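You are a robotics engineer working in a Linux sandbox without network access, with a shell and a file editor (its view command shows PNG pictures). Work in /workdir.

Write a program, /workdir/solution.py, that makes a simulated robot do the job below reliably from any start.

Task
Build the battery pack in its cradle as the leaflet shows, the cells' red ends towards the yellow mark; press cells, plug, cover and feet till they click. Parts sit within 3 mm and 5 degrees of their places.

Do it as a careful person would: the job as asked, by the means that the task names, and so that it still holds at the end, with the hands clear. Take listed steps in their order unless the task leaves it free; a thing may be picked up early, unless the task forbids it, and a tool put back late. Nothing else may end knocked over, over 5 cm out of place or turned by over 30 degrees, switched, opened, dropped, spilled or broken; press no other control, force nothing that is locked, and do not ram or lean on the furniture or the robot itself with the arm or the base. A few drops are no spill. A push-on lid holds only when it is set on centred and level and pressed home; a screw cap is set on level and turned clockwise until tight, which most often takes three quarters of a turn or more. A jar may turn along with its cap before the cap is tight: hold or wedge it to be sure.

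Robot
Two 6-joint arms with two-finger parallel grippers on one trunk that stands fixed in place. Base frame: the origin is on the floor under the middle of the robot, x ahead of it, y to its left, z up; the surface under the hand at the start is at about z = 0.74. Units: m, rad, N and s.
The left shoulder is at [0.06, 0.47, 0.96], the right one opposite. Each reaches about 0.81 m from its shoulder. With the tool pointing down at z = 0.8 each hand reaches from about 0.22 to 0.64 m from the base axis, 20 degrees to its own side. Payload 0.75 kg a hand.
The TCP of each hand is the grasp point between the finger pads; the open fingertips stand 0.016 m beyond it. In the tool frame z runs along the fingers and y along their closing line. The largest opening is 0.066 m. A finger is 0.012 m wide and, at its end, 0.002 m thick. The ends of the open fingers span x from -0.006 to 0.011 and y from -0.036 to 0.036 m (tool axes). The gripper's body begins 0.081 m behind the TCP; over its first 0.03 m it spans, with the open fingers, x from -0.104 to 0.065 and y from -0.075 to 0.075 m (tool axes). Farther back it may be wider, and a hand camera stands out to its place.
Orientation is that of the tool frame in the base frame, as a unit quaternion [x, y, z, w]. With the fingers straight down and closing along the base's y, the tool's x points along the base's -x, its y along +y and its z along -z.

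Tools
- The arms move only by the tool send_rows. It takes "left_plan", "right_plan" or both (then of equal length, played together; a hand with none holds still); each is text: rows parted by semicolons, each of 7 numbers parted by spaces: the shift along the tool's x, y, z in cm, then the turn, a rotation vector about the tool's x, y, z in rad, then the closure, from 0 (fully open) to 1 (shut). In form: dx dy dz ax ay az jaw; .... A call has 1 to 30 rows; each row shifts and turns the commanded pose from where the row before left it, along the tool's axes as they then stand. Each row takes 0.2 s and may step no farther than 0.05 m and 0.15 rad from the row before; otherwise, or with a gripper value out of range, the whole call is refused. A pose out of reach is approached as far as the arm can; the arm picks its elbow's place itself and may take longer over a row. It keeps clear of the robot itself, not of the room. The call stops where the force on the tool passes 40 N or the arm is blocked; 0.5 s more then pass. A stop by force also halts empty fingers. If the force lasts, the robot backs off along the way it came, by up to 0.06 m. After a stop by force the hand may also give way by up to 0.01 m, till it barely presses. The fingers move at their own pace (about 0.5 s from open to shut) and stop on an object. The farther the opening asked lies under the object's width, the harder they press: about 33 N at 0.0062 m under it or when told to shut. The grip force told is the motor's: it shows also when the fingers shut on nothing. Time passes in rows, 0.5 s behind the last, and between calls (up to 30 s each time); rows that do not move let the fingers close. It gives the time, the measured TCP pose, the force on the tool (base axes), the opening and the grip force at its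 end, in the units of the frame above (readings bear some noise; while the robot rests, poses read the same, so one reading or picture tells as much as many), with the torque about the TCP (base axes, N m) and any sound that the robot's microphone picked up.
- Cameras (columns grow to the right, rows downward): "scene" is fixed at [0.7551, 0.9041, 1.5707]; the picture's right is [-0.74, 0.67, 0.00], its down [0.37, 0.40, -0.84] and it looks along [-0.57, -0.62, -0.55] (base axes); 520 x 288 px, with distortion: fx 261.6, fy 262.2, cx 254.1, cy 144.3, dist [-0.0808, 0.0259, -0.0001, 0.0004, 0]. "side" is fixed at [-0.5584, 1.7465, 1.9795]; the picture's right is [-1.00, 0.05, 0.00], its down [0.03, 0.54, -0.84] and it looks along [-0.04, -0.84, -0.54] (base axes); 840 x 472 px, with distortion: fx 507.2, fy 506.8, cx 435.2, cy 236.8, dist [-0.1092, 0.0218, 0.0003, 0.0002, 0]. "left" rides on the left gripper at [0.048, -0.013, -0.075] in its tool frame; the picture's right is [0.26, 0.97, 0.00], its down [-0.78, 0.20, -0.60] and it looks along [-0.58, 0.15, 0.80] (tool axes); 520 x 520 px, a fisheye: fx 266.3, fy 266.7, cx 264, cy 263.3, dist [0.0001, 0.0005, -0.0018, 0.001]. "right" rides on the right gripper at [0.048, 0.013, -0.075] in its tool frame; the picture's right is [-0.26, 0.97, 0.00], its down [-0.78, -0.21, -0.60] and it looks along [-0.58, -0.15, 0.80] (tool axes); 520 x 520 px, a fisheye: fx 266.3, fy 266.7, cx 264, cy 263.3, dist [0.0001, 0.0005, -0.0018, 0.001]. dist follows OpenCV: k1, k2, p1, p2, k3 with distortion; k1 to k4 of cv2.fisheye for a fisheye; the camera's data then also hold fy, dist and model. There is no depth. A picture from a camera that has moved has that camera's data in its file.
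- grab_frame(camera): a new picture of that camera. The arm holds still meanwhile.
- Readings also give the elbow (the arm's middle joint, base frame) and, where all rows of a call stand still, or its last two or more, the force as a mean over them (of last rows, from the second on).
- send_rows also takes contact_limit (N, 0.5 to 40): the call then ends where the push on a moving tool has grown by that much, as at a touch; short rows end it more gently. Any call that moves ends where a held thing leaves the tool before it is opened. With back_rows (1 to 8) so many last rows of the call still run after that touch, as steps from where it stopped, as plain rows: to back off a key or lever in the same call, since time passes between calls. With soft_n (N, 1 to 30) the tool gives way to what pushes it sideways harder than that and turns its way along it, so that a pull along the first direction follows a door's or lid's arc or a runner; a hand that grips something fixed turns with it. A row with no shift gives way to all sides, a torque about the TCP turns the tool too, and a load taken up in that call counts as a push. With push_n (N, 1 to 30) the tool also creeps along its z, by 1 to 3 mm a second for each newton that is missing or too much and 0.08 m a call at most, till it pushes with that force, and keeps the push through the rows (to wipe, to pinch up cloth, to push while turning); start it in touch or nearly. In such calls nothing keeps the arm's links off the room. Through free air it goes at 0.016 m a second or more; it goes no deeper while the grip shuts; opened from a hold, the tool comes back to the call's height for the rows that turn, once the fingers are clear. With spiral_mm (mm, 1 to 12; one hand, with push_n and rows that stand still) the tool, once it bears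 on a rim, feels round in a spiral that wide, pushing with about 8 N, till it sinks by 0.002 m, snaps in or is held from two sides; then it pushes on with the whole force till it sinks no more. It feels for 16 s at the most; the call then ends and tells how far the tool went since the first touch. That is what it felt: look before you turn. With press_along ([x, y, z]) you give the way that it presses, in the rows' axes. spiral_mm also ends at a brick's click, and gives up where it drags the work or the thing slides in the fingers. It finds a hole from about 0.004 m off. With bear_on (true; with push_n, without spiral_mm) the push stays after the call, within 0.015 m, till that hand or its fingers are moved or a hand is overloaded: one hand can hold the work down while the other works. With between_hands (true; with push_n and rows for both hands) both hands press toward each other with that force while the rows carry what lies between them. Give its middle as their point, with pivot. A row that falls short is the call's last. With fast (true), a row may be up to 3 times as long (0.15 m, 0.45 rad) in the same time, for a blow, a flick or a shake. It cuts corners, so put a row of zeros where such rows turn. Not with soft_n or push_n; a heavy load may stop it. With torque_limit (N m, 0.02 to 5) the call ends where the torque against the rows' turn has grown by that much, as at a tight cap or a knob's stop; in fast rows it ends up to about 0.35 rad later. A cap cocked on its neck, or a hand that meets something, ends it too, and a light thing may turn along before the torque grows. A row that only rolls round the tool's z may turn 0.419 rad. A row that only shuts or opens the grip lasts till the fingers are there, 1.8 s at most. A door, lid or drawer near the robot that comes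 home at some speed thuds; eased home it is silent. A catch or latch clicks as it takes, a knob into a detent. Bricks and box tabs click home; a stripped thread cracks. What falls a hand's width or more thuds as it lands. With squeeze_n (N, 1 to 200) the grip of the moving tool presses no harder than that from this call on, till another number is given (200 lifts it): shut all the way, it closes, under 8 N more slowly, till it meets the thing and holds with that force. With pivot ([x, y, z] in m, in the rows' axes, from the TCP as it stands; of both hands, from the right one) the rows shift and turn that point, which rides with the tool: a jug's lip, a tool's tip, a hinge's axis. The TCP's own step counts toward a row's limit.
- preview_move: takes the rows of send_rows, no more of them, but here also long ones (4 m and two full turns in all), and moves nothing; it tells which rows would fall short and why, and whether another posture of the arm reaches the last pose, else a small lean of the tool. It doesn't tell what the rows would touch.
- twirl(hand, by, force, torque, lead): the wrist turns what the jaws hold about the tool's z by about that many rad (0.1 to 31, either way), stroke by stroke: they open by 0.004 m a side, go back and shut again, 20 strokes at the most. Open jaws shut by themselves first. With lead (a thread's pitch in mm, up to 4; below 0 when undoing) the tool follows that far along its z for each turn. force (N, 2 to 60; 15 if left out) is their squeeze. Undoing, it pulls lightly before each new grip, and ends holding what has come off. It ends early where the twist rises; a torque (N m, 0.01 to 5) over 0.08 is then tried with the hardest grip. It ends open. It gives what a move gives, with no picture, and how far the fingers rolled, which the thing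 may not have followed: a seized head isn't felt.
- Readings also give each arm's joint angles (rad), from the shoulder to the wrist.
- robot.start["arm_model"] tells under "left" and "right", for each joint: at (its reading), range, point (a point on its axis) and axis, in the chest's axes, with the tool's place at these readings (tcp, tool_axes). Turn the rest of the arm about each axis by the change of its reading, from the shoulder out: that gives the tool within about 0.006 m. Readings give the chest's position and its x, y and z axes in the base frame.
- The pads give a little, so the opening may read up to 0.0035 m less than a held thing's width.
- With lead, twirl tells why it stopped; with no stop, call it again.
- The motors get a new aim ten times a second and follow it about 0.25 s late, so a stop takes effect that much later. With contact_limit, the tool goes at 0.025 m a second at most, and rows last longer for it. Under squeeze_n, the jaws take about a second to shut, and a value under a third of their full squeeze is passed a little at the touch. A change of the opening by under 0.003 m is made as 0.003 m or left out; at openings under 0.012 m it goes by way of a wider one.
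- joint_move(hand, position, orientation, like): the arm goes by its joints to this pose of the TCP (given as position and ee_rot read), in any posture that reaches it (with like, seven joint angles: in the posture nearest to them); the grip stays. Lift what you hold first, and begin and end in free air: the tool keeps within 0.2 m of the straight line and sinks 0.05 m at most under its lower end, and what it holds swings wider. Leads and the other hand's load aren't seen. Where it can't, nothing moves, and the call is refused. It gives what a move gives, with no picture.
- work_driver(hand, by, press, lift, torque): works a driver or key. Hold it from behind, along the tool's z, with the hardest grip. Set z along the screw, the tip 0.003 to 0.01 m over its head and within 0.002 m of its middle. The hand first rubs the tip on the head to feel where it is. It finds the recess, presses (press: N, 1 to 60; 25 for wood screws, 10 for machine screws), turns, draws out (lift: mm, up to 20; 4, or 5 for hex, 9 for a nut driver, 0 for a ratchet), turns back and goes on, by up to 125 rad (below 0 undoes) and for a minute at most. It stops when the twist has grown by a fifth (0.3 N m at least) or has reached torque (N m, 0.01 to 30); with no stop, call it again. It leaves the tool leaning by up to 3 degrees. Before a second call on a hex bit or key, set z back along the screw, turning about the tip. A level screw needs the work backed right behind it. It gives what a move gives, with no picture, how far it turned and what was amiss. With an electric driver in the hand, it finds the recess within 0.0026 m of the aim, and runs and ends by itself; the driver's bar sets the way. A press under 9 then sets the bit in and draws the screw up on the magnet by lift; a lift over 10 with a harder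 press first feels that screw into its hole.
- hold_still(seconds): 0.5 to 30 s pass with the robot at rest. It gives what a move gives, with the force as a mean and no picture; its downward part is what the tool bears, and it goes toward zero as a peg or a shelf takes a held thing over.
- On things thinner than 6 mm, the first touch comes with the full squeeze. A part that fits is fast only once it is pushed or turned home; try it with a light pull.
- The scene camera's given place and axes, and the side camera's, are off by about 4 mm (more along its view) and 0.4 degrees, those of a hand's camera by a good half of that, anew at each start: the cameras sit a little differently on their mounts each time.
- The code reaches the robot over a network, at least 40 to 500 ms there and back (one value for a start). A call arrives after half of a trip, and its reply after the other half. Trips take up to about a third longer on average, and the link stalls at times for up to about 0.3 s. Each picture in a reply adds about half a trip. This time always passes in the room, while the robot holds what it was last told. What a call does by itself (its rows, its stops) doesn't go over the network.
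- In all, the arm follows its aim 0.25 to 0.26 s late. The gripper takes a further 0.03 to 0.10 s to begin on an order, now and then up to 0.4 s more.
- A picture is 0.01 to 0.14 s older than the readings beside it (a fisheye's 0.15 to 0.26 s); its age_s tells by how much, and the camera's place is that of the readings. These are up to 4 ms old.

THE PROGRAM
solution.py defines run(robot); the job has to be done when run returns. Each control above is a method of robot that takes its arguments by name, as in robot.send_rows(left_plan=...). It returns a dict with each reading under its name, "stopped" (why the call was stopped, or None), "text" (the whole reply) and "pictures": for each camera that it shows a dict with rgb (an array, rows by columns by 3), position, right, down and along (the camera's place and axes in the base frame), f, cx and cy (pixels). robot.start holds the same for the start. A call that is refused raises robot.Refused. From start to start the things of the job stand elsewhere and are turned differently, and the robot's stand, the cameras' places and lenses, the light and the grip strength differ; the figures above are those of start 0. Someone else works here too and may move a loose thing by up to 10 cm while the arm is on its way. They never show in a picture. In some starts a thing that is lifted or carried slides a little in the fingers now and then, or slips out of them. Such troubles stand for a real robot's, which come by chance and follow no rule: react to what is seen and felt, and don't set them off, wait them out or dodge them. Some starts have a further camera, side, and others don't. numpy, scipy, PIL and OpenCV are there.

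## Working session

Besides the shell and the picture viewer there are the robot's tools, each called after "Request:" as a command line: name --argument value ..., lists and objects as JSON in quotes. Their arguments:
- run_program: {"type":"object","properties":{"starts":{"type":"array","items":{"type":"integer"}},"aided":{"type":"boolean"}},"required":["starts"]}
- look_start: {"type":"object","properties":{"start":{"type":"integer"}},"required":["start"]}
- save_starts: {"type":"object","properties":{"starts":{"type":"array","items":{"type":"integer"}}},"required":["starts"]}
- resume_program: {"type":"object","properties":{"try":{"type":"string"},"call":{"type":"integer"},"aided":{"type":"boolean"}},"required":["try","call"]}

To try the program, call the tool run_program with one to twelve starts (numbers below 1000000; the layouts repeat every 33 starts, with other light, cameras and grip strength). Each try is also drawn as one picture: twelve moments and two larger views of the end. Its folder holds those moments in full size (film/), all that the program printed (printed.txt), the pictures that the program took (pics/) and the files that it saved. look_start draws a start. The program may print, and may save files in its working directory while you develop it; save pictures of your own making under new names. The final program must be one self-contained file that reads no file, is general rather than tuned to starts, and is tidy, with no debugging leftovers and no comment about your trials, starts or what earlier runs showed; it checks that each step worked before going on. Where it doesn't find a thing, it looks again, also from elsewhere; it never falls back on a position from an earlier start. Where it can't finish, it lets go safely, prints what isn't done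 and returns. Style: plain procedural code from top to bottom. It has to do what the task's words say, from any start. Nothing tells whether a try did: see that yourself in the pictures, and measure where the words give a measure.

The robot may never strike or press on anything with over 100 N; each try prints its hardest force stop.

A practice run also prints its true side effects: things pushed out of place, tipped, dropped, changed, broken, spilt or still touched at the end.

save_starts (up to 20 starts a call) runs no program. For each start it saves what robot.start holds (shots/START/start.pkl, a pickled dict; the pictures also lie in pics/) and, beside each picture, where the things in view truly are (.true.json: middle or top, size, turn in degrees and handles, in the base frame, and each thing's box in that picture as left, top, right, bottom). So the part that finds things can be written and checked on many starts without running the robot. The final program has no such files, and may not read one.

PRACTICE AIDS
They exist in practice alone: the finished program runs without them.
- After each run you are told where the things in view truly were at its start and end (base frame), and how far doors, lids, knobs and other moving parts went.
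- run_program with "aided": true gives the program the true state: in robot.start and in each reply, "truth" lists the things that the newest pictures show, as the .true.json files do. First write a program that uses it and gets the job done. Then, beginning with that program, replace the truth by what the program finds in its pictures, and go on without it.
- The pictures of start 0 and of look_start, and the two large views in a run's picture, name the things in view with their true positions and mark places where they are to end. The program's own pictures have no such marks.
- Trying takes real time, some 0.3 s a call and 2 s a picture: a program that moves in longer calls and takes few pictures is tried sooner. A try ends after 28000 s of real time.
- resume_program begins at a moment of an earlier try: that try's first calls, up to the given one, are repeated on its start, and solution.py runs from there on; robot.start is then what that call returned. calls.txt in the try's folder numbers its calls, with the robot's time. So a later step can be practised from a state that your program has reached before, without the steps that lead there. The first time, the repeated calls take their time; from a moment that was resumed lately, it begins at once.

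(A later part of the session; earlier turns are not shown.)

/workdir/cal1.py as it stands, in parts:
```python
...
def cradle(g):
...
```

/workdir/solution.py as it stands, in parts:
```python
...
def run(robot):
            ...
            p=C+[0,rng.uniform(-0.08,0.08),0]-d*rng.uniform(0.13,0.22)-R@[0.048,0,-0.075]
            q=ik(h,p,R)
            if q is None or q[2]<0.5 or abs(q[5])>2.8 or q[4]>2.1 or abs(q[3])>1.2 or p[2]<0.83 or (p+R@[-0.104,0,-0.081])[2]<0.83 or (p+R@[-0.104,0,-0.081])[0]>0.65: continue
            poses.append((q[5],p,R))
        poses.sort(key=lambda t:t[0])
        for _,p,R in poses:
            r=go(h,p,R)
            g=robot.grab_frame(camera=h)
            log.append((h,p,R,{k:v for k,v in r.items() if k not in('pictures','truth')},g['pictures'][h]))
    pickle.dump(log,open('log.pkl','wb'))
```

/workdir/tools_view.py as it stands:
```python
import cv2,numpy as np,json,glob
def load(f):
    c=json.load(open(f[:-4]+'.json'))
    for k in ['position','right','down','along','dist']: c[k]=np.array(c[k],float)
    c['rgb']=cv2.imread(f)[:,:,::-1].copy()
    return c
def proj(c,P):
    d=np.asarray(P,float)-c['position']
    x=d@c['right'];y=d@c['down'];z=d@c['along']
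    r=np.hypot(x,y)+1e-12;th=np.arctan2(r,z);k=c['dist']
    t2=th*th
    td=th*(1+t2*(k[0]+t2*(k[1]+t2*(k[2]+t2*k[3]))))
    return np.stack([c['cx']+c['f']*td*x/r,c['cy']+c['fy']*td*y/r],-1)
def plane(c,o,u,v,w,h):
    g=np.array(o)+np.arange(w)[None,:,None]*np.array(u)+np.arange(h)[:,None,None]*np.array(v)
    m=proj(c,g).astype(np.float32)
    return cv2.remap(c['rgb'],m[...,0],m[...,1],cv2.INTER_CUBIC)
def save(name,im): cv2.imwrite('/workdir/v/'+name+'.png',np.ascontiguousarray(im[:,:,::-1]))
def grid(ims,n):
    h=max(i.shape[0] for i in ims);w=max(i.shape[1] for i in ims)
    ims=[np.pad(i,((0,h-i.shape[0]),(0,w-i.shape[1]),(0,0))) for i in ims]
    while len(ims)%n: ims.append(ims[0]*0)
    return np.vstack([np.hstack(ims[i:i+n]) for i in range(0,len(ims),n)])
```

```bash
mkdir -p /workdir/src; cd /workdir/src; cat > a_base.py <<'E'
"""Builds the battery pack: shell, six cells, board, plug, cover and two feet, in the leaflet's order.

The arms calibrate themselves on the cradle. Every part is then found in the hand cameras, measured
again in the fingers, brought over its seat, pressed home and checked in a last picture.
Poses are 4 x 4 matrices; lengths are in metres unless a name or comment says otherwise.
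"""
import cv2
import numpy as np
from scipy.spatial.transform import Rotation

HANDS = ('left', 'right')
SIDE = {'left': 1, 'right': -1}
OTHER = {'left': 'right', 'right': 'left'}
MM = 0.001
DEG = np.pi / 180
TABLE = 0.74
WIDEST = 0.066

S = {}  # everything that the program knows; filled by run()


# ---------------------------------------------------------------- poses

def rx(a):
    return np.array([[1, 0, 0], [0, np.cos(a), -np.sin(a)], [0, np.sin(a), np.cos(a)]])


def ry(a):
    return np.array([[np.cos(a), 0, np.sin(a)], [0, 1, 0], [-np.sin(a), 0, np.cos(a)]])


def rz(a):
    return np.array([[np.cos(a), -np.sin(a), 0], [np.sin(a), np.cos(a), 0], [0, 0, 1]])


def rot(vector):
    return cv2.Rodrigues(np.array(vector, float))[0]


def rotvec(R):
    return Rotation.from_matrix(R).as_rotvec()


def pose(R=np.eye(3), p=(0, 0, 0)):
    M = np.eye(4)
    M[:3, :3], M[:3, 3] = R, p
    return M


def shift(x=0.0, y=0.0, z=0.0):
    return pose(p=(x, y, z))


def inv(M):
    return pose(M[:3, :3].T, -M[:3, :3].T @ M[:3, 3])


def apply(M, points):
    return np.asarray(points, float) @ M[:3, :3].T + M[:3, 3]


def twist(x):
    return pose(rot(x[3:]), x[:3])


def untwist(M):
    return np.r_[M[:3, 3], rotvec(M[:3, :3])]


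def yaw_of(M):
    return np.arctan2(M[1, 0], M[0, 0])


def wrap(a):
    return (a + np.pi) % (2 * np.pi) - np.pi


def unit(v):
    return v / (np.linalg.norm(v, axis=-1, keepdims=True) + 1e-12)


def orthonormal(R):
    u, _, v = np.linalg.svd(R)
    return u @ v


def lying(x, y, z, yaw):
    return pose(rz(yaw), (x, y, z))


# ---------------------------------------------------------------- the arms

DOWN = np.diag([-1.0, 1.0, -1.0])
FLANGE = ry(-np.pi / 2) @ DOWN
UPPER_ARM, ELBOW_BEND, FOREARM, HAND_LENGTH = 0.30585, 0.19595, 0.3, 0.1998
REACH = 0.596  # shoulder to wrist, with the elbow still a little bent
SLACK = np.array([3, 13, 4, 4, 4, 5]) * 1e-3  # how far a joint's aim leads it before friction lets it move
SAG = np.array([0, -12, 0, 0, 0, 0]) * 1e-3  # middle of that band


def shoulder(hand):
    return np.array([0.06, 0.47 * SIDE[hand], 0.96])


def forward(hand, q):
    """Tool pose and Jacobian at the six joint angles q."""
    base = shoulder(hand)
    A = rz(q[0])
    elbow = base + (A @ ry(q[1] + ELBOW_BEND))[:, 2] * UPPER_ARM
    B = A @ ry(q[1] + q[2] - np.pi / 2)
    wrist = elbow + B[:, 0] * FOREARM
    C = B @ rx(q[3])
    D = C @ ry(q[4])
    R = D @ rx(q[5]) @ FLANGE
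    p = wrist + R[:, 2] * HAND_LENGTH
    axes = np.array([A[:, 2], A[:, 1], A[:, 1], B[:, 0], C[:, 1], D[:, 0]])
    arms = p - np.array([base, base, elbow, wrist, wrist, wrist])
    return pose(R, p), np.hstack([np.cross(axes, arms), axes]).T


def wrist_of(hand, M):
    return M[:3, 3] - M[:3, 2] * HAND_LENGTH - shoulder(hand)


def joints(hand, M):
    """Joint angles for a tool pose, with the elbow up."""
    w = wrist_of(hand, M)
    bend = np.arccos(np.clip((w @ w - UPPER_ARM ** 2 - FOREARM ** 2) / (2 * UPPER_ARM * FOREARM), -1, 1))
    lean = np.arctan2(np.hypot(w[0], w[1]), w[2])
    lean -= np.arctan2(FOREARM * np.sin(bend), UPPER_ARM + FOREARM * np.cos(bend))
    q = [np.arctan2(w[1], w[0]), lean - ELBOW_BEND, bend + ELBOW_BEND]
    W = (rz(q[0]) @ ry(q[1] + q[2] - np.pi / 2)).T @ M[:3, :3] @ FLANGE.T
    return np.array(q + [np.arctan2(W[1, 0], -W[2, 0]), np.arccos(np.clip(W[0, 0], -1, 1)),
                         np.arctan2(W[0, 1], W[0, 2])])


def read_pose(hand):
    reading = S['reading']
    return pose(Rotation.from_quat(reading[hand + '_ee_rot']).as_matrix(), reading[hand + '_position'])


def true_pose(hand, as_read):
    return forward(hand, joints(hand, as_read) + S['offsets'][hand])[0]


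def tool(hand):
    """Where the tool truly is."""
    return true_pose(hand, read_pose(hand))


def opening(hand):
    return S['reading'][hand + '_gripper_width']


def in_reach(hand, M, reach=REACH):
    if not 0.22 < np.linalg.norm(wrist_of(hand, M)) < reach:
        return False
    q = joints(hand, M)
    return abs(q[3]) < 1.3 and 0.3 < q[4] < 2.1 and abs(q[5]) < 2.88 and q[2] < 2.9


def pulled_in(hand, M, reach=REACH):
    """The pose, drawn towards the shoulder as far as is needed to reach it."""
    w = wrist_of(hand, M)
    keep = min(1.0, np.sqrt(max(reach ** 2 - w[2] ** 2, 0.01)) / np.hypot(w[0], w[1]))
    return shift(*(w[:2] * (keep - 1))) @ M


def send(paths, **options):
    """Plays the aims in paths (hand: list of poses, all of one length); returns the last reply."""
    count = len(next(iter(paths.values())))
    for first in range(0, count, 30):
        plans = {}
        for hand, path in paths.items():
            rows = []
            for aim in path[first:first + 30]:
                step = untwist(inv(S['aim'][hand]) @ aim) * [100, 100, 100, 1, 1, 1]
                rows.append(' '.join('%.5f' % v for v in [*step, 1 - S['jaw'][hand] / WIDEST]))
                S['aim'][hand] = aim
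            plans[hand + '_plan'] = '; '.join(rows)
        reply = S['robot'].send_rows(**plans, **options)
        S['reading'].update(reply)
        S['clicks'] += 'click' in reply['text']
        if reply['stopped']:
            for hand in paths:
                S['aim'][hand] = forward(hand, joints(hand, read_pose(hand)) + SAG)[0]
                S['lead'][hand] = np.zeros(6)
            break
    return reply


def route(hand, start, end, pace):
    """Poses from start to end along a line, turning the way that the wrist's roll allows."""
    turn = joints(hand, end) - joints(hand, start)
    spin = Rotation.from_matrix(end[:3, :3] @ start[:3, :3].T).as_quat()
    spin = turn[0] - turn[5] + wrap(2 * np.arctan2(spin[2], spin[3]) - turn[0] + turn[5])
    tilt = rotvec(start[:3, :3].T @ rz(-spin) @ end[:3, :3])
    line = end[:3, 3] - start[:3, 3]
    count = int(max(np.linalg.norm(line) / pace, (abs(spin) + np.linalg.norm(tilt)) / 0.14)) + 1
    reach = max(REACH, *(np.linalg.norm(wrist_of(hand, M)) + 1e-6 for M in (start, end)))
    while True:
        path = [pulled_in(hand, pose(rz(spin * t) @ start[:3, :3] @ rot(tilt * t), start[:3, 3] + line * t), reach)
                for t in np.arange(count + 1) / count]
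        if max(np.linalg.norm(a[:3, 3] - b[:3, 3]) for a, b in zip(path, path[1:])) < 0.048:
            return path[1:]
        count += 1


def aims(hand, targets, pace):
    """The aims that bring the tool through the true poses in targets, with friction allowed for."""
    now = joints(hand, read_pose(hand))
    lead = S['lead'][hand]
    stretch = wrap(joints(hand, S['aim'][hand]) - now)
    usual = SAG + lead * SLACK
    bias = np.clip(stretch, usual - 0.012 - SLACK, usual + 0.012 + SLACK) - lead * SLACK
    S['aim'][hand] = forward(hand, now + bias + lead * SLACK)[0]
    path = [S['aim'][hand]]
    for target in targets:
        goal = joints(hand, pulled_in(hand, target, 0.602)) - S['offsets'][hand]
        far = np.abs(goal - now).max() > 0.25
        lead = np.where(np.abs(goal - now) > 0.0012, np.sign(goal - now), lead)
        bias = bias + (SAG - bias) * 0.3 * far
        goal[2] = max(goal[2], ELBOW_BEND + 0.1)
        path += route(hand, path[-1], forward(hand, goal + bias + lead * SLACK)[0], pace)
        now = goal
    S['lead'][hand] = lead
    return path[1:]


def move(hand, *targets, pace=0.035):
    path = aims(hand, targets, pace)
    return send({hand: path + path[-1:]})


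def move_both(targets):
    paths = {hand: aims(hand, targets[hand], 0.035) for hand in HANDS}
    count = max(len(path) for path in paths.values()) + 1
    return send({hand: path + path[-1:] * (count - len(path)) for hand, path in paths.items()})


def set_jaw(hand, width, **options):
    S['jaw'][hand] = float(np.clip(width, 0, WIDEST))
    return send({hand: [S['aim'][hand]] * 2}, **options)
E
cat > b_see.py <<'E'


# ---------------------------------------------------------------- pictures

MOUNT = {hand: pose(orthonormal([[0.2563 * s, -0.7757, -0.5766], [0.9666, 0.2057 * s, 0.1529 * s], [0, -0.5966, 0.8026]]),
                    (0.0475, -0.0125 * s, -0.0746)) for hand, s in SIDE.items()}
# Corners of a hull around one open finger, in the tool frame (mm).
FINGER_HULL = MM * np.array([[9, 32.5, 16.8], [0, 32.2, 15.4], [-22, 35, -60], [-22, 38, -80], [13, 64, -22],
                             [16, 85, -36], [18, 95, -60], [18, 38, -80]])


def pixels(lens, points):
    """Fisheye projection of points in the camera frame."""
    r = np.hypot(points[..., 0], points[..., 1]) + 1e-12
    angle = np.arctan2(r, points[..., 2])
    k, t = lens['dist'], angle * angle
    scale = angle * (1 + t * (k[0] + t * (k[1] + t * (k[2] + t * k[3])))) / r
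    return np.stack([lens['cx'] + lens['f'] * scale * points[..., 0],
                     lens['cy'] + lens['fy'] * scale * points[..., 1]], -1)


def sample(image, at):
    flat = at.reshape(-1, 2).astype(np.float32)
    count = len(flat)
    flat = np.vstack([flat, np.zeros((1024 - count % 1024, 2), np.float32)]).reshape(-1, 1024, 2)
    values = cv2.remap(image, flat, None, cv2.INTER_LINEAR)
    return values.reshape(flat.shape[0] * 1024, -1)[:count].reshape(at.shape[:-1] + image.shape[2:])


def mount(hand):
    """The camera's pose in the tool frame."""
    return MOUNT[hand] @ twist(S['mount'][hand])


def eye(picture):
    """The camera's true pose when it took the picture."""
    return true_pose(picture['hand'], picture['tool']) @ mount(picture['hand'])


def free_view(picture):
    """Mask of the pixels that show neither the gripper nor the black rim."""
    height, width = picture['rgb'].shape[:2]
    v, u = np.mgrid[:height, :width]
    u, v = (u - picture['cx']) / picture['f'], (v - picture['cy']) / picture['fy']
    rays = np.dstack([u, v, np.hypot(u, v) / np.tan(np.hypot(u, v) + 1e-9)]) @ mount(picture['hand'])[:3, :3].T
    free = ((np.hypot(u, v) < 1.055) & (unit(rays)[..., 2] > 0.06)).astype(np.uint8)
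    mix = np.linspace(0, 1, 12)[:, None, None, None]
    for side in (1, -1):
        hull = (FINGER_HULL - [0, (WIDEST - picture['opening']) / 2, 0]) * [1, side, 1]
        points = apply(inv(mount(picture['hand'])), (hull[:, None] * mix + hull[None] * (1 - mix)).reshape(-1, 3))
        flat = cv2.convexHull((points[:, :2] / np.maximum(points[:, 2:], 0.002)).astype(np.float32))[:, 0]
        rim = unit(np.c_[flat, np.ones(len(flat))])
        rim = (rim[:, None] * (1 - mix[:, 0, 0]) + np.roll(rim, -1, 0)[:, None] * mix[:, 0, 0]).reshape(-1, 3)
        cv2.fillPoly(free, [np.int32(np.round(pixels(picture, rim)))], 0)
    return cv2.erode(free, np.ones((5, 5), np.uint8), borderValue=0).astype(np.float32)


def prepare(hand, raw, width):
    picture = {key: raw[key] for key in ('rgb', 'f', 'fy', 'cx', 'cy', 'dist')}
    camera = pose(orthonormal(np.stack([raw['right'], raw['down'], raw['along']], 1)), raw['position'])
    picture.update(hand=hand, tool=camera @ inv(MOUNT[hand]), opening=width)
    picture['smooth'] = cv2.GaussianBlur(raw['rgb'].astype(np.float32), (0, 0), 0.7)
    picture['free'] = free_view(picture)
    return picture


def look(hand):
    return prepare(hand, S['robot'].grab_frame(camera=hand)['pictures'][hand], opening(hand))


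def top_view(picture, frame, half_x, half_y, step):
    """The picture laid on the x-y plane of frame (columns along x), with the mask of what is seen."""
    x, y = np.meshgrid(np.arange(-half_x, half_x + 1e-9, step), np.arange(-half_y, half_y + 1e-9, step))
    at = pixels(picture, apply(inv(eye(picture)) @ frame, np.dstack([x, y, 0 * x]))).astype(np.float32)
    return (cv2.remap(picture['smooth'], at, None, cv2.INTER_LINEAR),
            cv2.remap(picture['free'], at, None, cv2.INTER_LINEAR) > 0.99, apply(frame, np.dstack([x, y, 0 * x])))


# ---------------------------------------------------------------- fitting outlines
# An outline is an array with one row for each edge point: place, direction of the edge, a direction
# that points out of the thing, and the mix of red, green and blue that is higher inside than outside.

BRIGHT = np.ones(3) / 3
DARK = -BRIGHT
YELLOW = np.array([0.5, 0.5, -1])
GREEN = np.array([-0.6, 1, -0.4])
RED = np.array([1, -0.6, -0.4])
BLUE = np.array([-0.8, -0.2, 1])


def edge(a, b, outward, colour, step=3.0, margin=1.0):
    """Edge points from a to b, both in mm."""
    a, b = np.array(a, float), np.array(b, float)
    length = np.linalg.norm(b - a)
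    t = np.linspace(margin / length, 1 - margin / length, max(2, int(length / step)))[:, None]
    return np.hstack([(a + (b - a) * t) * MM, np.tile(np.r_[(b - a) / length, outward, colour], (len(t), 1))])


def rectangle(x0, x1, y0, y1, z, colour, step=3.0, margin=1.0):
    return np.vstack([edge((x0, y0, z), (x1, y0, z), (0, -1, 0), colour, step, margin),
                      edge((x0, y1, z), (x1, y1, z), (0, 1, 0), colour, step, margin),
                      edge((x0, y0, z), (x0, y1, z), (-1, 0, 0), colour, step, margin),
                      edge((x1, y0, z), (x1, y1, z), (1, 0, 0), colour, step, margin)])


def box_outline(low, high, viewer, colour, step=3.0, inner=False):
    """The silhouette of a box (mm) as seen from viewer (m); with inner, its other visible edges too."""
    corners = np.array([low, high], float)
    facing = np.array([viewer / MM < corners[0], viewer / MM > corners[1]])
    edges = []
    for along, i, j in ((0, 1, 2), (1, 0, 2), (2, 0, 1)):
        for si, sj in ((0, 0), (0, 1), (1, 0), (1, 1)):
            if facing[si, i] != facing[sj, j] or inner and facing[si, i]:
                ends, outward = corners.copy(), np.zeros(3)
                ends[:, i], ends[:, j] = corners[si, i], corners[sj, j]
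                outward[[i, j]] = 2 * si - 1, 2 * sj - 1
                edges.append(edge(ends[0], ends[1], outward, colour, step, 0.6))
    return np.vstack(edges) if edges else np.zeros((0, 12))


def hidden(points, viewer, boxes):
    """Which points lie behind one of the boxes, each given as (pose, low corner, high corner)."""
    behind = np.zeros(len(points), bool)
    for frame, low, high in boxes:
        origin = apply(inv(frame), viewer)
        rays = apply(inv(frame), points) - origin + 1e-12
        near, far = np.sort([(np.array(low) - origin) / rays, (np.array(high) - origin) / rays], 0)
        behind |= near.max(1) < np.minimum(far.min(1), 0.995)
    return behind


def find_edges(picture, M, outline, radius, any_sign):
    """For each outline point the best edge within radius pixels: place, normal, strength, in view."""
    P = outline[:, :3]
    at = pixels(picture, apply(M, P))
    along = unit(pixels(picture, apply(M, P + outline[:, 3:6] * 1e-4)) - at)
    normal = along[:, ::-1] * [1, -1]
    normal *= np.sign(((pixels(picture, apply(M, P + outline[:, 6:9] * 1e-4)) - at) * normal).sum(1))[:, None]
    steps = np.arange(-radius - 1, radius + 1.01, 0.5)
    comb = (at[:, None, None] + steps[:, None, None] * normal[:, None, None]
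            + np.array([-1.3, 0, 1.3])[:, None] * along[:, None, None])
    profile = (sample(picture['smooth'], comb).mean(2) * outline[:, None, 9:]).sum(2)
    free = sample(picture['free'], comb[:, :, 1]) > 0.99
    slope = (profile[:, :-2] - profile[:, 2:]) * (free[:, :-2] & free[:, 2:])
    slope = np.abs(slope) if any_sign else slope
    peaks = slope[:, 1:-1] * ((slope[:, 1:-1] >= slope[:, :-2]) & (slope[:, 1:-1] >= slope[:, 2:]))
    best = (peaks * (1 - 0.5 * (steps[2:-2] / radius) ** 2)).argmax(1)
    rows = np.arange(len(P))
    a, b, c = (slope[rows, best + i] for i in range(3))
    offset = steps[best + 2] + 0.25 * np.clip((a - c) / (a - 2 * b + c - 1e-6), -1, 1)
    middle = len(steps) // 2
    return at + offset[:, None] * normal, normal, peaks[rows, best], free[:, middle - 2:middle + 3].all(1)


def fit(picture, shape, start, spread, boxes=(), radii=(7, 5, 3, 2, 2), any_sign=False, least=3.0):
    """Fits shape (viewer -> outline) near the pose start; spread is the prior's deviation in start's axes.

    Gives the pose, the information that the picture holds on it, the number of edge points
    that agree, and their share of those in view."""
    camera = eye(picture)
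    prior = np.diag(1 / np.square(spread))
    X = start
    for radius in radii:
        outline = shape(apply(inv(X), camera[:3, 3]))
        outline = outline[~hidden(apply(X, outline[:, :3]), camera[:3, 3], boxes)]
        if len(outline) < 6:
            return {'pose': X, 'info': np.zeros((6, 6)), 'count': 0, 'share': 0.0}
        found, normal, strength, in_view = find_edges(picture, inv(camera) @ X, outline, radius, any_sign)
        trust = in_view * np.clip(strength / least - 1, 0, 1)
        for _ in range(3):
            M = inv(camera) @ X
            points = apply(M, outline[:, :3])
            at = pixels(picture, points)
            miss = ((at - found) * normal).sum(1)
            slope = np.stack([((pixels(picture, points + d * 1e-5) - at) * normal).sum(1) for d in M[:3, :3].T], 1) / 1e-5
            J = np.hstack([slope, np.cross(outline[:, :3], slope)])
            weight = trust / (1 + (miss / (0.3 * radius)) ** 2) ** 2 / (0.45 * radius) ** 2
            info = J.T @ (J * weight[:, None])
            X = X @ twist(-np.linalg.solve(info + prior, J.T @ (weight * miss) + prior @ untwist(inv(start) @ X)))
    agree = (trust > 0) & (np.abs(miss) < 0.9)
    return {'pose': X, 'info': info, 'count': int(agree.sum()), 'share': agree.sum() / max(in_view.sum(), 1),
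            'outline': outline, 'agree': agree, 'found': found, 'normal': normal, 'in_view': in_view}


def scan(picture, shape, start, reach, turn, boxes=(), any_sign=False):
    """The pose on the plane of start, within reach and turn of it, where the outline meets most edges."""
    camera = eye(picture)
    outline = shape(apply(inv(start), camera[:3, 3]))
    outline = outline[~hidden(apply(start, outline[:, :3]), camera[:3, 3], boxes)]
    outline = outline[::max(1, len(outline) // 70)]
    if len(outline) < 6:
        return start
    blurred = cv2.GaussianBlur(picture['smooth'], (0, 0), 1.5)
    slopes = [cv2.Sobel(blurred, -1, dx, 1 - dx) / 8 * picture['free'][..., None] for dx in (1, 0)]
    step = max(3.0 * np.linalg.norm(camera[:3, 3] - start[:3, 3]) / picture['f'], reach / 14)
    grid = np.arange(-int(reach / step), int(reach / step) + 1) * step
    shifts = np.stack(np.meshgrid(grid, grid, [0]), -1).reshape(-1, 3)
    turns = int(turn * np.abs(outline[:, :2]).max() / step / 1.5) + 1
    best = (-1, start)
    for angle in np.linspace(-turn, turn, 2 * turns + 1):
        X = start @ pose(rz(angle))
        M = inv(camera) @ X
        points = apply(M, outline[:, :3])
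        at = pixels(picture, points)
        normal = unit(pixels(picture, apply(M, outline[:, :3] + outline[:, 3:6] * 1e-4)) - at)[:, ::-1] * [1, -1]
        normal *= np.sign(((pixels(picture, apply(M, outline[:, :3] + outline[:, 6:9] * 1e-4)) - at) * normal).sum(1))[:, None]
        moved = pixels(picture, (points + (shifts @ M[:3, :3].T)[:, None]).astype(np.float32))
        drop = -sum((sample(slopes[i], moved) * (outline[:, 9:] * normal[:, i:i + 1])).sum(2) for i in (0, 1))
        score = np.sqrt(np.clip(np.abs(drop) if any_sign else drop, 0, 12)).sum(1)
        if score.max() > best[0]:
            best = (score.max(), X @ shift(*shifts[score.argmax()]))
    return best[1]
E
cat > c_shapes.py <<'E'


# ---------------------------------------------------------------- the things' shapes (mm)

# The silhouettes of the open fingers in the tool frame: ends of each edge and the way out of it.
FINGER_EDGES = [((7.5, 32.8, 16.7), (0.6, 32.4, 15.2), (0, 0, 1)), ((7.5, -33.3, 16.7), (0.6, -32.6, 15.3), (0, 0, 1)),
                ((-1.05, 32.25, 12.01), (-16.46, 36.15, -41.5), (-1, -1, 0)),
                ((-1.45, -32.28, 12.11), (-17.68, -35.61, -41.22), (-1, 1, 0)),
                ((8.62, 34.4, 14.78), (11.53, 62.45, -21.17), (1, 1, 0.5)),
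                ((8.44, -34.94, 14.76), (12.53, -63.35, -20.83), (1, -1, 0.5))]
CRADLE_TOP = TABLE + 6 * MM
CRADLE_EDGES = np.vstack([rectangle(-137, 137, -40, 40, 0, BRIGHT, 4, 5), edge((135.6, -22, 0), (135.6, 22, 0), (1, 0, 0), YELLOW),
                          *(edge((128, 21.8 * s, 0), (135.6, 21.8 * s, 0), (0, s, 0), YELLOW, 2) for s in (1, -1))])


def cradle_shape(viewer):
    return CRADLE_EDGES
E
cat > d_calib.py <<'E'


# ---------------------------------------------------------------- calibration

def fit_mount(picture):
    """Measures how the camera sits on the hand from the open fingers' silhouettes."""
    hand = picture['hand']
    mirror = np.array([1, -SIDE[hand], 1])
    outline = np.vstack([edge(a * mirror, b * mirror, out * mirror, DARK, 2, 0.5) for a, b, out in FINGER_EDGES])
    whole = dict(picture, free=np.ones_like(picture['free']))
    camera = eye(picture)
    result = fit(whole, lambda viewer: outline @ np.eye(12), camera @ inv(mount(hand)), [0.003] * 3 + [0.004] * 3,
                 radii=(14, 9, 5, 3, 2, 2))
    if result['share'] > 0.5:
        S['sightings'].append((hand, None, inv(camera) @ result['pose'], loosened(result['info'], 0.2 * MM, 0.1 * DEG)))


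def loosened(info, length, angle):
    """The information that is left if a random shift and turn of that size come on top."""
    return info @ np.linalg.inv(np.eye(6) + np.diag([length ** 2] * 3 + [angle ** 2] * 3) @ info)


def carried_over(X, origin):
    """Turns a twist about origin, in base axes, into one of the pose X in its own axes."""
    R = X[:3, :3].T
    return np.block([[R, R @ np.cross(X[:3, 3] - origin, np.eye(3))], [np.zeros((3, 3)), R]])


def calibrate():
    """Joint offsets, camera mounts and the cradle's pose that best explain all sightings."""
    spread = np.r_[[1 * DEG, 0.7 * DEG, 0.7 * DEG, 2.5 * DEG, 2.5 * DEG, 2.5 * DEG, *[2.2 * MM] * 3, *[0.25 * DEG] * 3] * 2,
                   1, 1, 1 * MM, 1]
    for _ in range(4):
        X = S['cradle']
        now = np.r_[S['offsets']['left'], S['mount']['left'], S['offsets']['right'], S['mount']['right'],
                    0, 0, X[2, 3] - CRADLE_TOP, 0]
        H, g = np.diag(spread ** -2.0), now / spread ** 2
        for hand, q, seen, info in S['sightings']:
            first = 12 * HANDS.index(hand)
            J = np.zeros((6, 28))
            frame, arm = (np.eye(4), None) if q is None else forward(hand, q + S['offsets'][hand])
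            thing = np.eye(4) if q is None else X
            camera = frame @ mount(hand)
            J[:, first + 6:first + 12] = -carried_over(thing, camera[:3, 3]) @ np.kron(np.eye(2), camera[:3, :3])
            if q is not None:
                J[:, first:first + 6] = -carried_over(X, frame[:3, 3]) @ arm
                J[:, 24:] = np.eye(6)[:, [0, 1, 2, 5]]
            miss = untwist(inv(camera @ seen) @ thing)
            weight = info / (1 + miss @ info @ miss / 25)
            H, g = H + J.T @ weight @ J, g + J.T @ weight @ miss
        step = -np.linalg.solve(H, g)
        for first, hand in zip((0, 12), HANDS):
            S['offsets'][hand] = S['offsets'][hand] + step[first:first + 6]
            S['mount'][hand] = S['mount'][hand] + step[first + 6:first + 12]
        S['cradle'] = X @ lying(*step[24:])


def note_cradle(picture, result):
    """Keeps a good fit of the cradle for the calibration."""
    if result['count'] < 50 or result['share'] < 0.55:
        return False
    S['sightings'].append((picture['hand'], joints(picture['hand'], picture['tool']), inv(eye(picture)) @ result['pose'],
                           loosened(result['info'], 0.3 * MM, 0.08 * DEG)))
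    return True


def colours(image, seen):
    """Masks of the colours that matter, judged against the bench's own grey."""
    r, g, b = np.moveaxis(image / np.maximum(np.median(image[seen], 0), 20), -1, 0)
    level = (r + g + b) / 3
    masks = {'green': (g > 1.3 * r) & (g > 1.2 * b) & (g > 0.35), 'red': (r > 1.7 * g) & (r > 0.45),
             'yellow': (b < 0.6 * g) & (r > g) & (r < 1.55 * g) & (r > 0.6), 'blue': (b > 1.4 * r) & (b > 1.1 * g) & (b > 0.45),
             'dark': level < 0.5}
    return dict({name: mask & seen for name, mask in masks.items()}, level=level, warm=r - b)


def blobs(mask, places, least, most):
    """The points (x, y) of each patch of the mask whose area in mm2 lies between least and most."""
    cell = (np.linalg.norm(places[0, 1] - places[0, 0]) / MM) ** 2
    count, labels, stats, _ = cv2.connectedComponentsWithStats(mask.astype(np.uint8))
    return [places[labels == i][:, :2] for i in range(1, count) if least < stats[i, 4] * cell < most]


def extent(points):
    """Middle, length, width and direction of the smallest rectangle around the points."""
    middle, (length, width), angle = cv2.minAreaRect((points / MM).astype(np.float32))
    if length < width:
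        length, width, angle = width, length, angle + 90
    return np.array(middle) * MM, length * MM, width * MM, angle * DEG


def search_cradle(picture):
    """Looks for the cradle anywhere in the picture, beginning at each yellow patch."""
    camera = eye(picture)
    image, seen, places = top_view(picture, shift(*(camera[:2, 3] + 0.1 * camera[:2, 2]), CRADLE_TOP), 0.35, 0.35, 1.5 * MM)
    masks = colours(image, seen)
    best = {'count': 0, 'share': 0}
    for patch in blobs(masks['yellow'], places, 120, 900):
        middle, length, width, angle = extent(patch)
        if not 0.03 < length < 0.06 or width > 0.018:
            continue
        for yaw in (angle + np.pi / 2, angle - np.pi / 2):
            X = lying(*middle, CRADLE_TOP, yaw) @ shift(-0.131)
            plate = np.abs(apply(inv(X), places)[..., :2]) < (0.12, 0.025)
            if np.median(np.r_[masks['level'][plate.all(-1) & seen], 0]) < 1.04:
                continue
            from_mark = lambda viewer: CRADLE_EDGES - np.r_[0.131, np.zeros(11)]
            for height in (-0.012, 0, 0.012):
                start = scan(picture, from_mark, X @ shift(0.131, 0, height), 0.004, 12 * DEG) @ shift(-0.131)
                result = fit(picture, cradle_shape, start, [0.02, 0.02, 0.015, 4 * DEG, 4 * DEG, 10 * DEG], radii=(9, 7, 5, 3, 2, 2))
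                best = max(best, result, key=lambda r: r['count'] * r['share'])
    return best if best['count'] > 90 and best['share'] > 0.6 else None


def track_cradle(picture, doubt, boxes=()):
    """Fits the cradle near where the calibration expects it; doubt is how far off that may be."""
    start = S['cradle'] if doubt < 0.003 else scan(picture, cradle_shape, S['cradle'], 2 * doubt, 6 * doubt, boxes)
    return note_cradle(picture, fit(picture, cradle_shape, start, [doubt] * 3 + [4 * doubt] * 3, boxes))
E
cat > z_run.py <<'E'


def begin(robot):
    S.clear()
    S.update(robot=robot, reading=dict(robot.start), sightings=[], clicks=0, cradle=lying(0, 0, CRADLE_TOP, 0))
    for key in ('offsets', 'mount', 'lead'):
        S[key] = {hand: np.zeros(6) for hand in HANDS}
    S['aim'] = {hand: read_pose(hand) for hand in HANDS}
    S['jaw'] = {hand: WIDEST for hand in HANDS}
E
cat > ../build.sh <<'E'
#!/bin/bash
# usage: build.sh [dev-file ...]  -> solution.py
cd /workdir
cat src/[a-z]_*.py "$@" > solution.py
cat src/[a-z]_*.py > lib.py
python3 -m py_compile solution.py
E
chmod +x ../build.sh; cd ..; ./build.sh
python3 - <<'E'
import sys,time; sys.path.insert(0,'/workdir')
from lib import *
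import lib,pickle,types
from tools_view import save,grid
np.set_printoptions(linewidth=200,suppress=True,precision=2)
ims=[]
for s in (3,13,18):
    log=pickle.load(open(f'runs/009_start{s}/log.pkl','rb'))
    begin(types.SimpleNamespace(start=pickle.load(open(f'shots/{s}/start.pkl','rb'))))
    t=time.time()
    for h in HANDS:
        L=[l for l in log if l[0]==h]
        for l in L[::5]: fit_mount(prepare(h,l[4],0.066))
    calibrate(); print(len(S['sightings']),[S['mount'][h]*1000 for h in HANDS],time.time()-t)
    for h in HANDS:
        L=[l for l in log if l[0]==h]
        n=0
        for l in L:
            p=prepare(h,l[4],0.066)
            if n<2:
                r=search_cradle(p); print('search',r and (r['count'],r['share'],r['pose'][:3,3]),time.time()-t)
                if r:
                    if h=='left' and n==0: S['cradle']=lying(*r['pose'][:2,3],CRADLE_TOP,yaw_of(r['pose']))
                    note_cradle(p,r);calibrate();n+=1
            else:
                ok=track_cradle(p,0.004 if n<4 else 0.002);calibrate();n+=ok
        print(h,n,np.degrees(S['offsets'][h]),S['mount'][h][:3]*1000,np.degrees(S['mount'][h][3:]),S['cradle'][:3,3]*1000,time.time()-t)
        im=p['rgb'].copy();im[p['free']<0.5,0]+=60;ims.append(im)
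    for hand,q,seen,info in S['sightings'][8::4]:
        m=untwist(inv(forward(hand,q+S['offsets'][hand])[0]@mount(hand)@seen)@S['cradle']);print(hand,m[:3]*1000,np.degrees(m[3:]),round(m@info@m,1))
save('a',grid(ims[:2],2))
E
```

```text
8 [array([ 1.45,  0.74,  2.99,  0.2 ,  1.91, -4.19]), array([ 0.82, -0.01,  3.04,  0.67, -1.25,  0.26])] 0.6325931549072266
search None 0.9438021183013916
search (135, np.float64(0.9), array([ 0.54, -0.09,  0.74])) 1.2577509880065918
search (173, np.float64(0.9611111111111111), array([ 0.55, -0.09,  0.74])) 1.7748191356658936
left 19 [ 0.    0.42 -0.65  1.87 -0.24  3.28] [1.56 0.85 3.01] [ 0.01 -0.02 -0.29] [552.83 -93.01 745.39] 3.7512271404266357
search None 3.8669180870056152
search (144, np.float64(0.9664429530201343), array([ 0.54, -0.09,  0.75])) 4.197014808654785
search None 4.379068374633789
search (127, np.float64(0.9477611940298507), array([ 0.54, -0.1 ,  0.75])) 4.9180076122283936
right 18 [-0.72  0.2  -0.34  0.33  2.8   1.69] [0.97 0.02 3.  ] [ 0.09 -0.13 -0.  ] [ 537.99 -105.32  745.94] 7.706332683563232
left [-0.83 -0.36 -0.87] [-0.71  0.06  0.23] 32.8
left [-0.06  0.04  0.74] [-0.21 -0.05 -0.18] 5.8
left [-0.18 -0.03 -0.13] [ 0.12 -0.08 -0.11] 0.1
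left [ 0.36 -0.05  0.42] [ 0.2   0.05 -0.02] 4.1
left [-0.45 -0.06 -0.29] [-0.06 -0.12 -0.02] 2.2
right [ 1.64 -0.29  0.74] [0.01 0.01 0.11] 13.7
right [ 0.14 -0.01  0.87] [ 0.14 -0.17 -0.08] 4.9
right [ 0.05  0.13 -0.29] [-0.24  0.12  0.01] 3.0
right [-0.15  0.31 -0.54] [-0.16  0.02 -0.02] 4.5
right [-0.47  0.16 -0.65] [-0.09  0.01 -0.06] 5.7
8 [array([ 0.85, -2.9 ,  2.61, -1.83,  0.62,  2.  ]), array([-1.3 , -3.09,  0.75, -1.27, -0.59, -0.55])] 0.6486306190490723
search (170, np.float64(0.9497206703910615), array([ 0.54, -0.05,  0.74])) 0.96944260597229
search (150, np.float64(0.8426966292134831), array([ 0.54, -0.06,  0.75])) 1.3181445598602295
left 20 [-0.   -0.19  0.21 -1.91 -0.92 -0.54] [ 0.7  -2.67  2.6 ] [-0.    0.12  0.15] [538.87 -56.35 744.77] 3.547680139541626
search (146, np.float64(0.9419354838709677), array([ 0.54, -0.05,  0.74])) 3.8748888969421387
search None 4.104611396789551
search None 4.249261379241943
search (168, np.float64(0.9081081081081082), array([ 0.54, -0.05,  0.75])) 4.607772350311279
right 18 [-0.4  -0.08  0.22  0.04  0.6  -0.03] [-1.13 -3.15  0.7 ] [-0.15 -0.09 -0.04] [543.15 -52.3  744.45] 7.442290544509888
left [-0.01 -0.24  0.03] [0.47 0.04 0.07] 3.8
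left [ 0.16 -0.08 -0.28] [ 0.   -0.04  0.  ] 0.9
left [-0.12  0.53 -0.51] [0.03 0.   0.08] 1.1
left [ 0.06 -0.1   0.16] [ 0.06  0.01 -0.06] 0.6
left [ 0.14 -0.39  0.42] [ 0.07 -0.08 -0.11] 1.8
right [-0.17 -0.31  0.98] [ 0.94 -0.16 -0.04] 9.2
right [-0.11 -0.22 -0.08] [-0.09 -0.17 -0.04] 1.3
right [ 0.07 -0.19 -0.  ] [-0.1  -0.01 -0.05] 0.6
right [-0.18 -0.28  0.5 ] [0.06 0.05 0.16] 0.8
right [-0.35 -0.27  0.71] [ 0.08 -0.11  0.02] 2.4
8 [array([ 0.08, -0.37,  1.  , -0.42,  0.81,  0.41]), array([-1.31,  1.68,  1.71,  0.36, -3.22,  1.55])] 0.5482819080352783
search (161, np.float64(0.9698795180722891), array([0.54, 0.  , 0.74])) 1.0159704685211182
search None 1.1307926177978516
search (179, np.float64(0.9623655913978495), array([0.55, 0.  , 0.74])) 1.4167485237121582
left 19 [-0.    0.04  0.47  3.64 -0.16 -2.54] [-0.06 -0.17  0.86] [0.06 0.12 0.06] [548.14  11.36 743.97] 3.332467555999756
search (161, np.float64(0.9526627218934911), array([ 0.54, -0.  ,  0.74])) 3.6862595081329346
search None 4.026412010192871
search (171, np.float64(0.9193548387096774), array([0.54, 0.01, 0.75])) 4.335645914077759
right 19 [ 0.92 -0.31  0.34 -1.14 -0.91  2.58] [-1.33  1.6   1.8 ] [-0.01 -0.15  0.11] [540.68   3.22 745.07] 6.672946214675903
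left [-0.28 -0.04  0.15] [0.4  0.19 0.15] 5.4
left [ 0.32 -0.23  0.04] [-0.11  0.12 -0.02] 1.7
left [-0.14  0.6  -0.17] [0.05 0.17 0.03] 5.1
left [-1.14  0.02  0.16] [-0.01  0.05  0.29] 10.2
left [ 0.51 -0.46  1.11] [0.04 0.1  0.1 ] 6.3
right [ 0.03 -0.17 -1.02] [0.52 0.1  0.2 ] 7.7
right [0.53 0.55 0.43] [-0.16 -0.15 -0.12] 7.8
right [-0.28 -0.09 -0.28] [-0.22  0.07 -0.07] 3.7
right [0.01 0.46 0.21] [-0.12  0.03 -0.12] 4.1
right [ 0.16 -0.03  0.28] [ 0.03 -0.14  0.  ] 1.8
```

View /workdir/v/a.png

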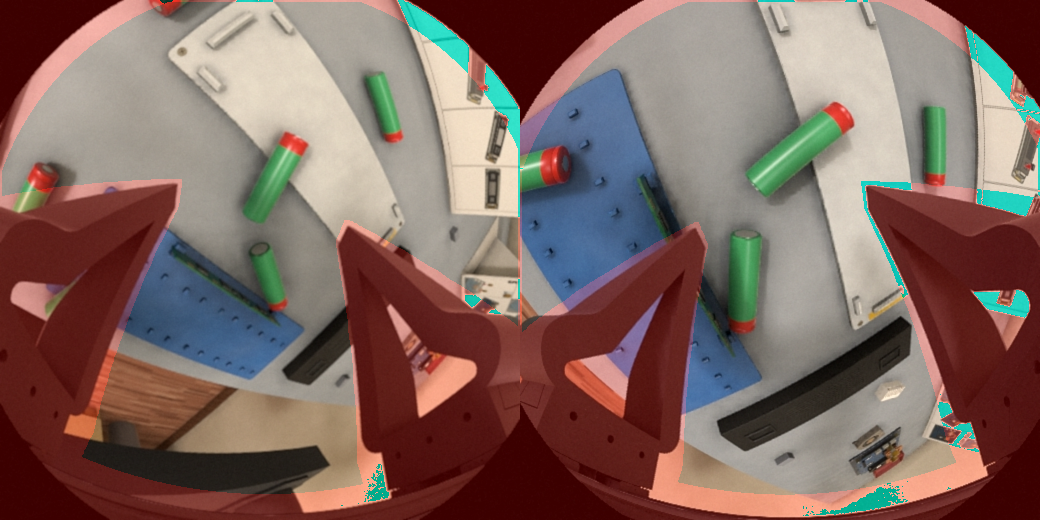

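```bash
cd /workdir; mkdir -p dev; python3 - <<'E'
s=open('src/b_see.py').read()
s=s.replace("[13, 64, -22],\n                             [16, 85, -36], [18, 95, -60], [18, 38, -80]]","[12.5, 64, -22],\n                             [13, 95, -42], [16, 95, -62], [18, 38, -80]]")
s=s.replace("(np.hypot(u, v) < 1.055) & (unit(rays)[..., 2] > 0.06)","(np.hypot(u, v) < 1.1) & (unit(rays)[..., 2] > 0.02)")
open('src/b_see.py','w').write(s)
s=open('src/d_calib.py').read()
s+='''

def view_pose(hand, point, distance, yaw, least_tilt=0):
    """A pose from which the camera sees the point past the fingertips, leaning no more than needed."""
    outward = unit(np.r_[point[:2] - shoulder(hand)[:2], 0])
    for tilt in np.arange(least_tilt, 60, 4) * DEG:
        R = rot(np.cross(outward, [0, 0, 1]) * tilt) @ rz(yaw) @ DOWN
        M = pose(R, point - R @ (MOUNT[hand][:3, 3] + distance * unit(np.array([-0.2, 0.05 * SIDE[hand], 1]))))
        if in_reach(hand, M, 0.585):
            return M
    return None


def rest_pose(hand):
    return pose(DOWN, (0.27, 0.44 * SIDE[hand], 0.98))


def overview():
    """Eight pictures that cover the bench."""
    pictures = []
    for x, left_y, right_y in ((0.36, 0.24, -0.17), (0.36, 0.02, -0.42), (0.58, 0.02, -0.40), (0.58, 0.22, -0.17)):
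        move_both({hand: [view_pose(hand, np.array([x, y, TABLE]), 0.32, -0.26 * SIDE[hand] * -1)]
                   for hand, y in zip(HANDS, (left_y, right_y))})
        pictures += [look(hand) for hand in HANDS]
    return pictures


def find_cradle(pictures):
    """Calibrates both arms on the cradle; tells whether each hand's camera has found it."""
    for picture in pictures[:6]:
        fit_mount(picture)
    calibrate()
    for hand in HANDS:
        own = [picture for picture in pictures if picture['hand'] == hand]
        found = [(search_cradle(picture), picture) for picture in own]
        found = [pair for pair in found if pair[0]]
        if not found:
            return False
        result, first = max(found, key=lambda pair: pair[0]['count'])
        if hand == HANDS[0]:
            S['cradle'] = lying(*result['pose'][:2, 3], CRADLE_TOP, yaw_of(result['pose']))
        note_cradle(first, result)
        calibrate()
        for picture in own:
            if picture is not first and track_cradle(picture, 0.006):
                calibrate()
    return True


def refine_calibration():
    """Close views of the cradle with the wrists turned both ways."""
    for hand in HANDS:
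        move(OTHER[hand], rest_pose(OTHER[hand]))
        for yaw, tilt in ((-90, 24), (90, 12)):
            point = apply(S['cradle'], [-0.04 * SIDE[hand], 0, 0])
            move(hand, view_pose(hand, point, 0.21, (yaw * SIDE[hand] - 25 * SIDE[hand]) * DEG, tilt))
            picture = look(hand)
            if track_cradle(picture, 0.005):
                calibrate()
'''
s=s.replace("-0.26 * SIDE[hand] * -1","-0.26 * SIDE[hand]")
open('src/d_calib.py','w').write(s)
E
cat > dev/common.py <<'E'


import pickle, time
np.set_printoptions(linewidth=200, suppress=True, precision=2)
_look = look
LOG = []
def look(hand):
    p = _look(hand)
    LOG.append({k: v for k, v in p.items() if k not in ('smooth', 'free')})
    LOG[-1]['t'] = S['reading']['t']
    return p
def dump(**extra):
    keep = {k: S[k] for k in S if k not in ('robot', 'reading')}
    pickle.dump(dict(pics=LOG, S=keep, **extra), open('log.pkl', 'wb'))
def show_cal():
    print('cradle', S['cradle'][:3, 3] * 1000, round(yaw_of(S['cradle']) / DEG, 2), 'sightings', len(S['sightings']))
    for h in HANDS: print(' ', h, S['offsets'][h] / DEG, S['mount'][h][:3] * 1000, S['mount'][h][3:] / DEG)
E
cat > dev/survey.py <<'E'
def run(robot):
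    begin(robot)
    pics = overview()
    ok = find_cradle(pics)
    errs = []
    if ok:
        refine_calibration()
        rng = np.random.default_rng(0)
        h = 'right'
        for k in range(3):
            M = view_pose(h, apply(S['cradle'], [rng.uniform(0, 0.1), 0, 0]), 0.15, rng.choice([-1.57, 1.57]))
            move(h, shift(z=0.06) @ M)
            move(h, shift(z=0.02) @ M)
            for j in range(3):
                for i in range(4):
                    r = move(h, M)
                    errs.append(np.r_[k, j, i, (tool(h)[:3, 3] - M[:3, 3]) * 1000, rotvec(tool(h)[:3, :3] @ M[:3, :3].T) / DEG])
                M = shift(*rng.uniform(-0.002, 0.002, 2), -0.005) @ M
    print(ok, S['cradle'][:3, 3] * 1000, round(yaw_of(S['cradle']) / DEG, 2), len(S['sightings']))
    dump(errs=errs)
E
./build.sh dev/common.py dev/survey.py
```

```text
(no output)
```

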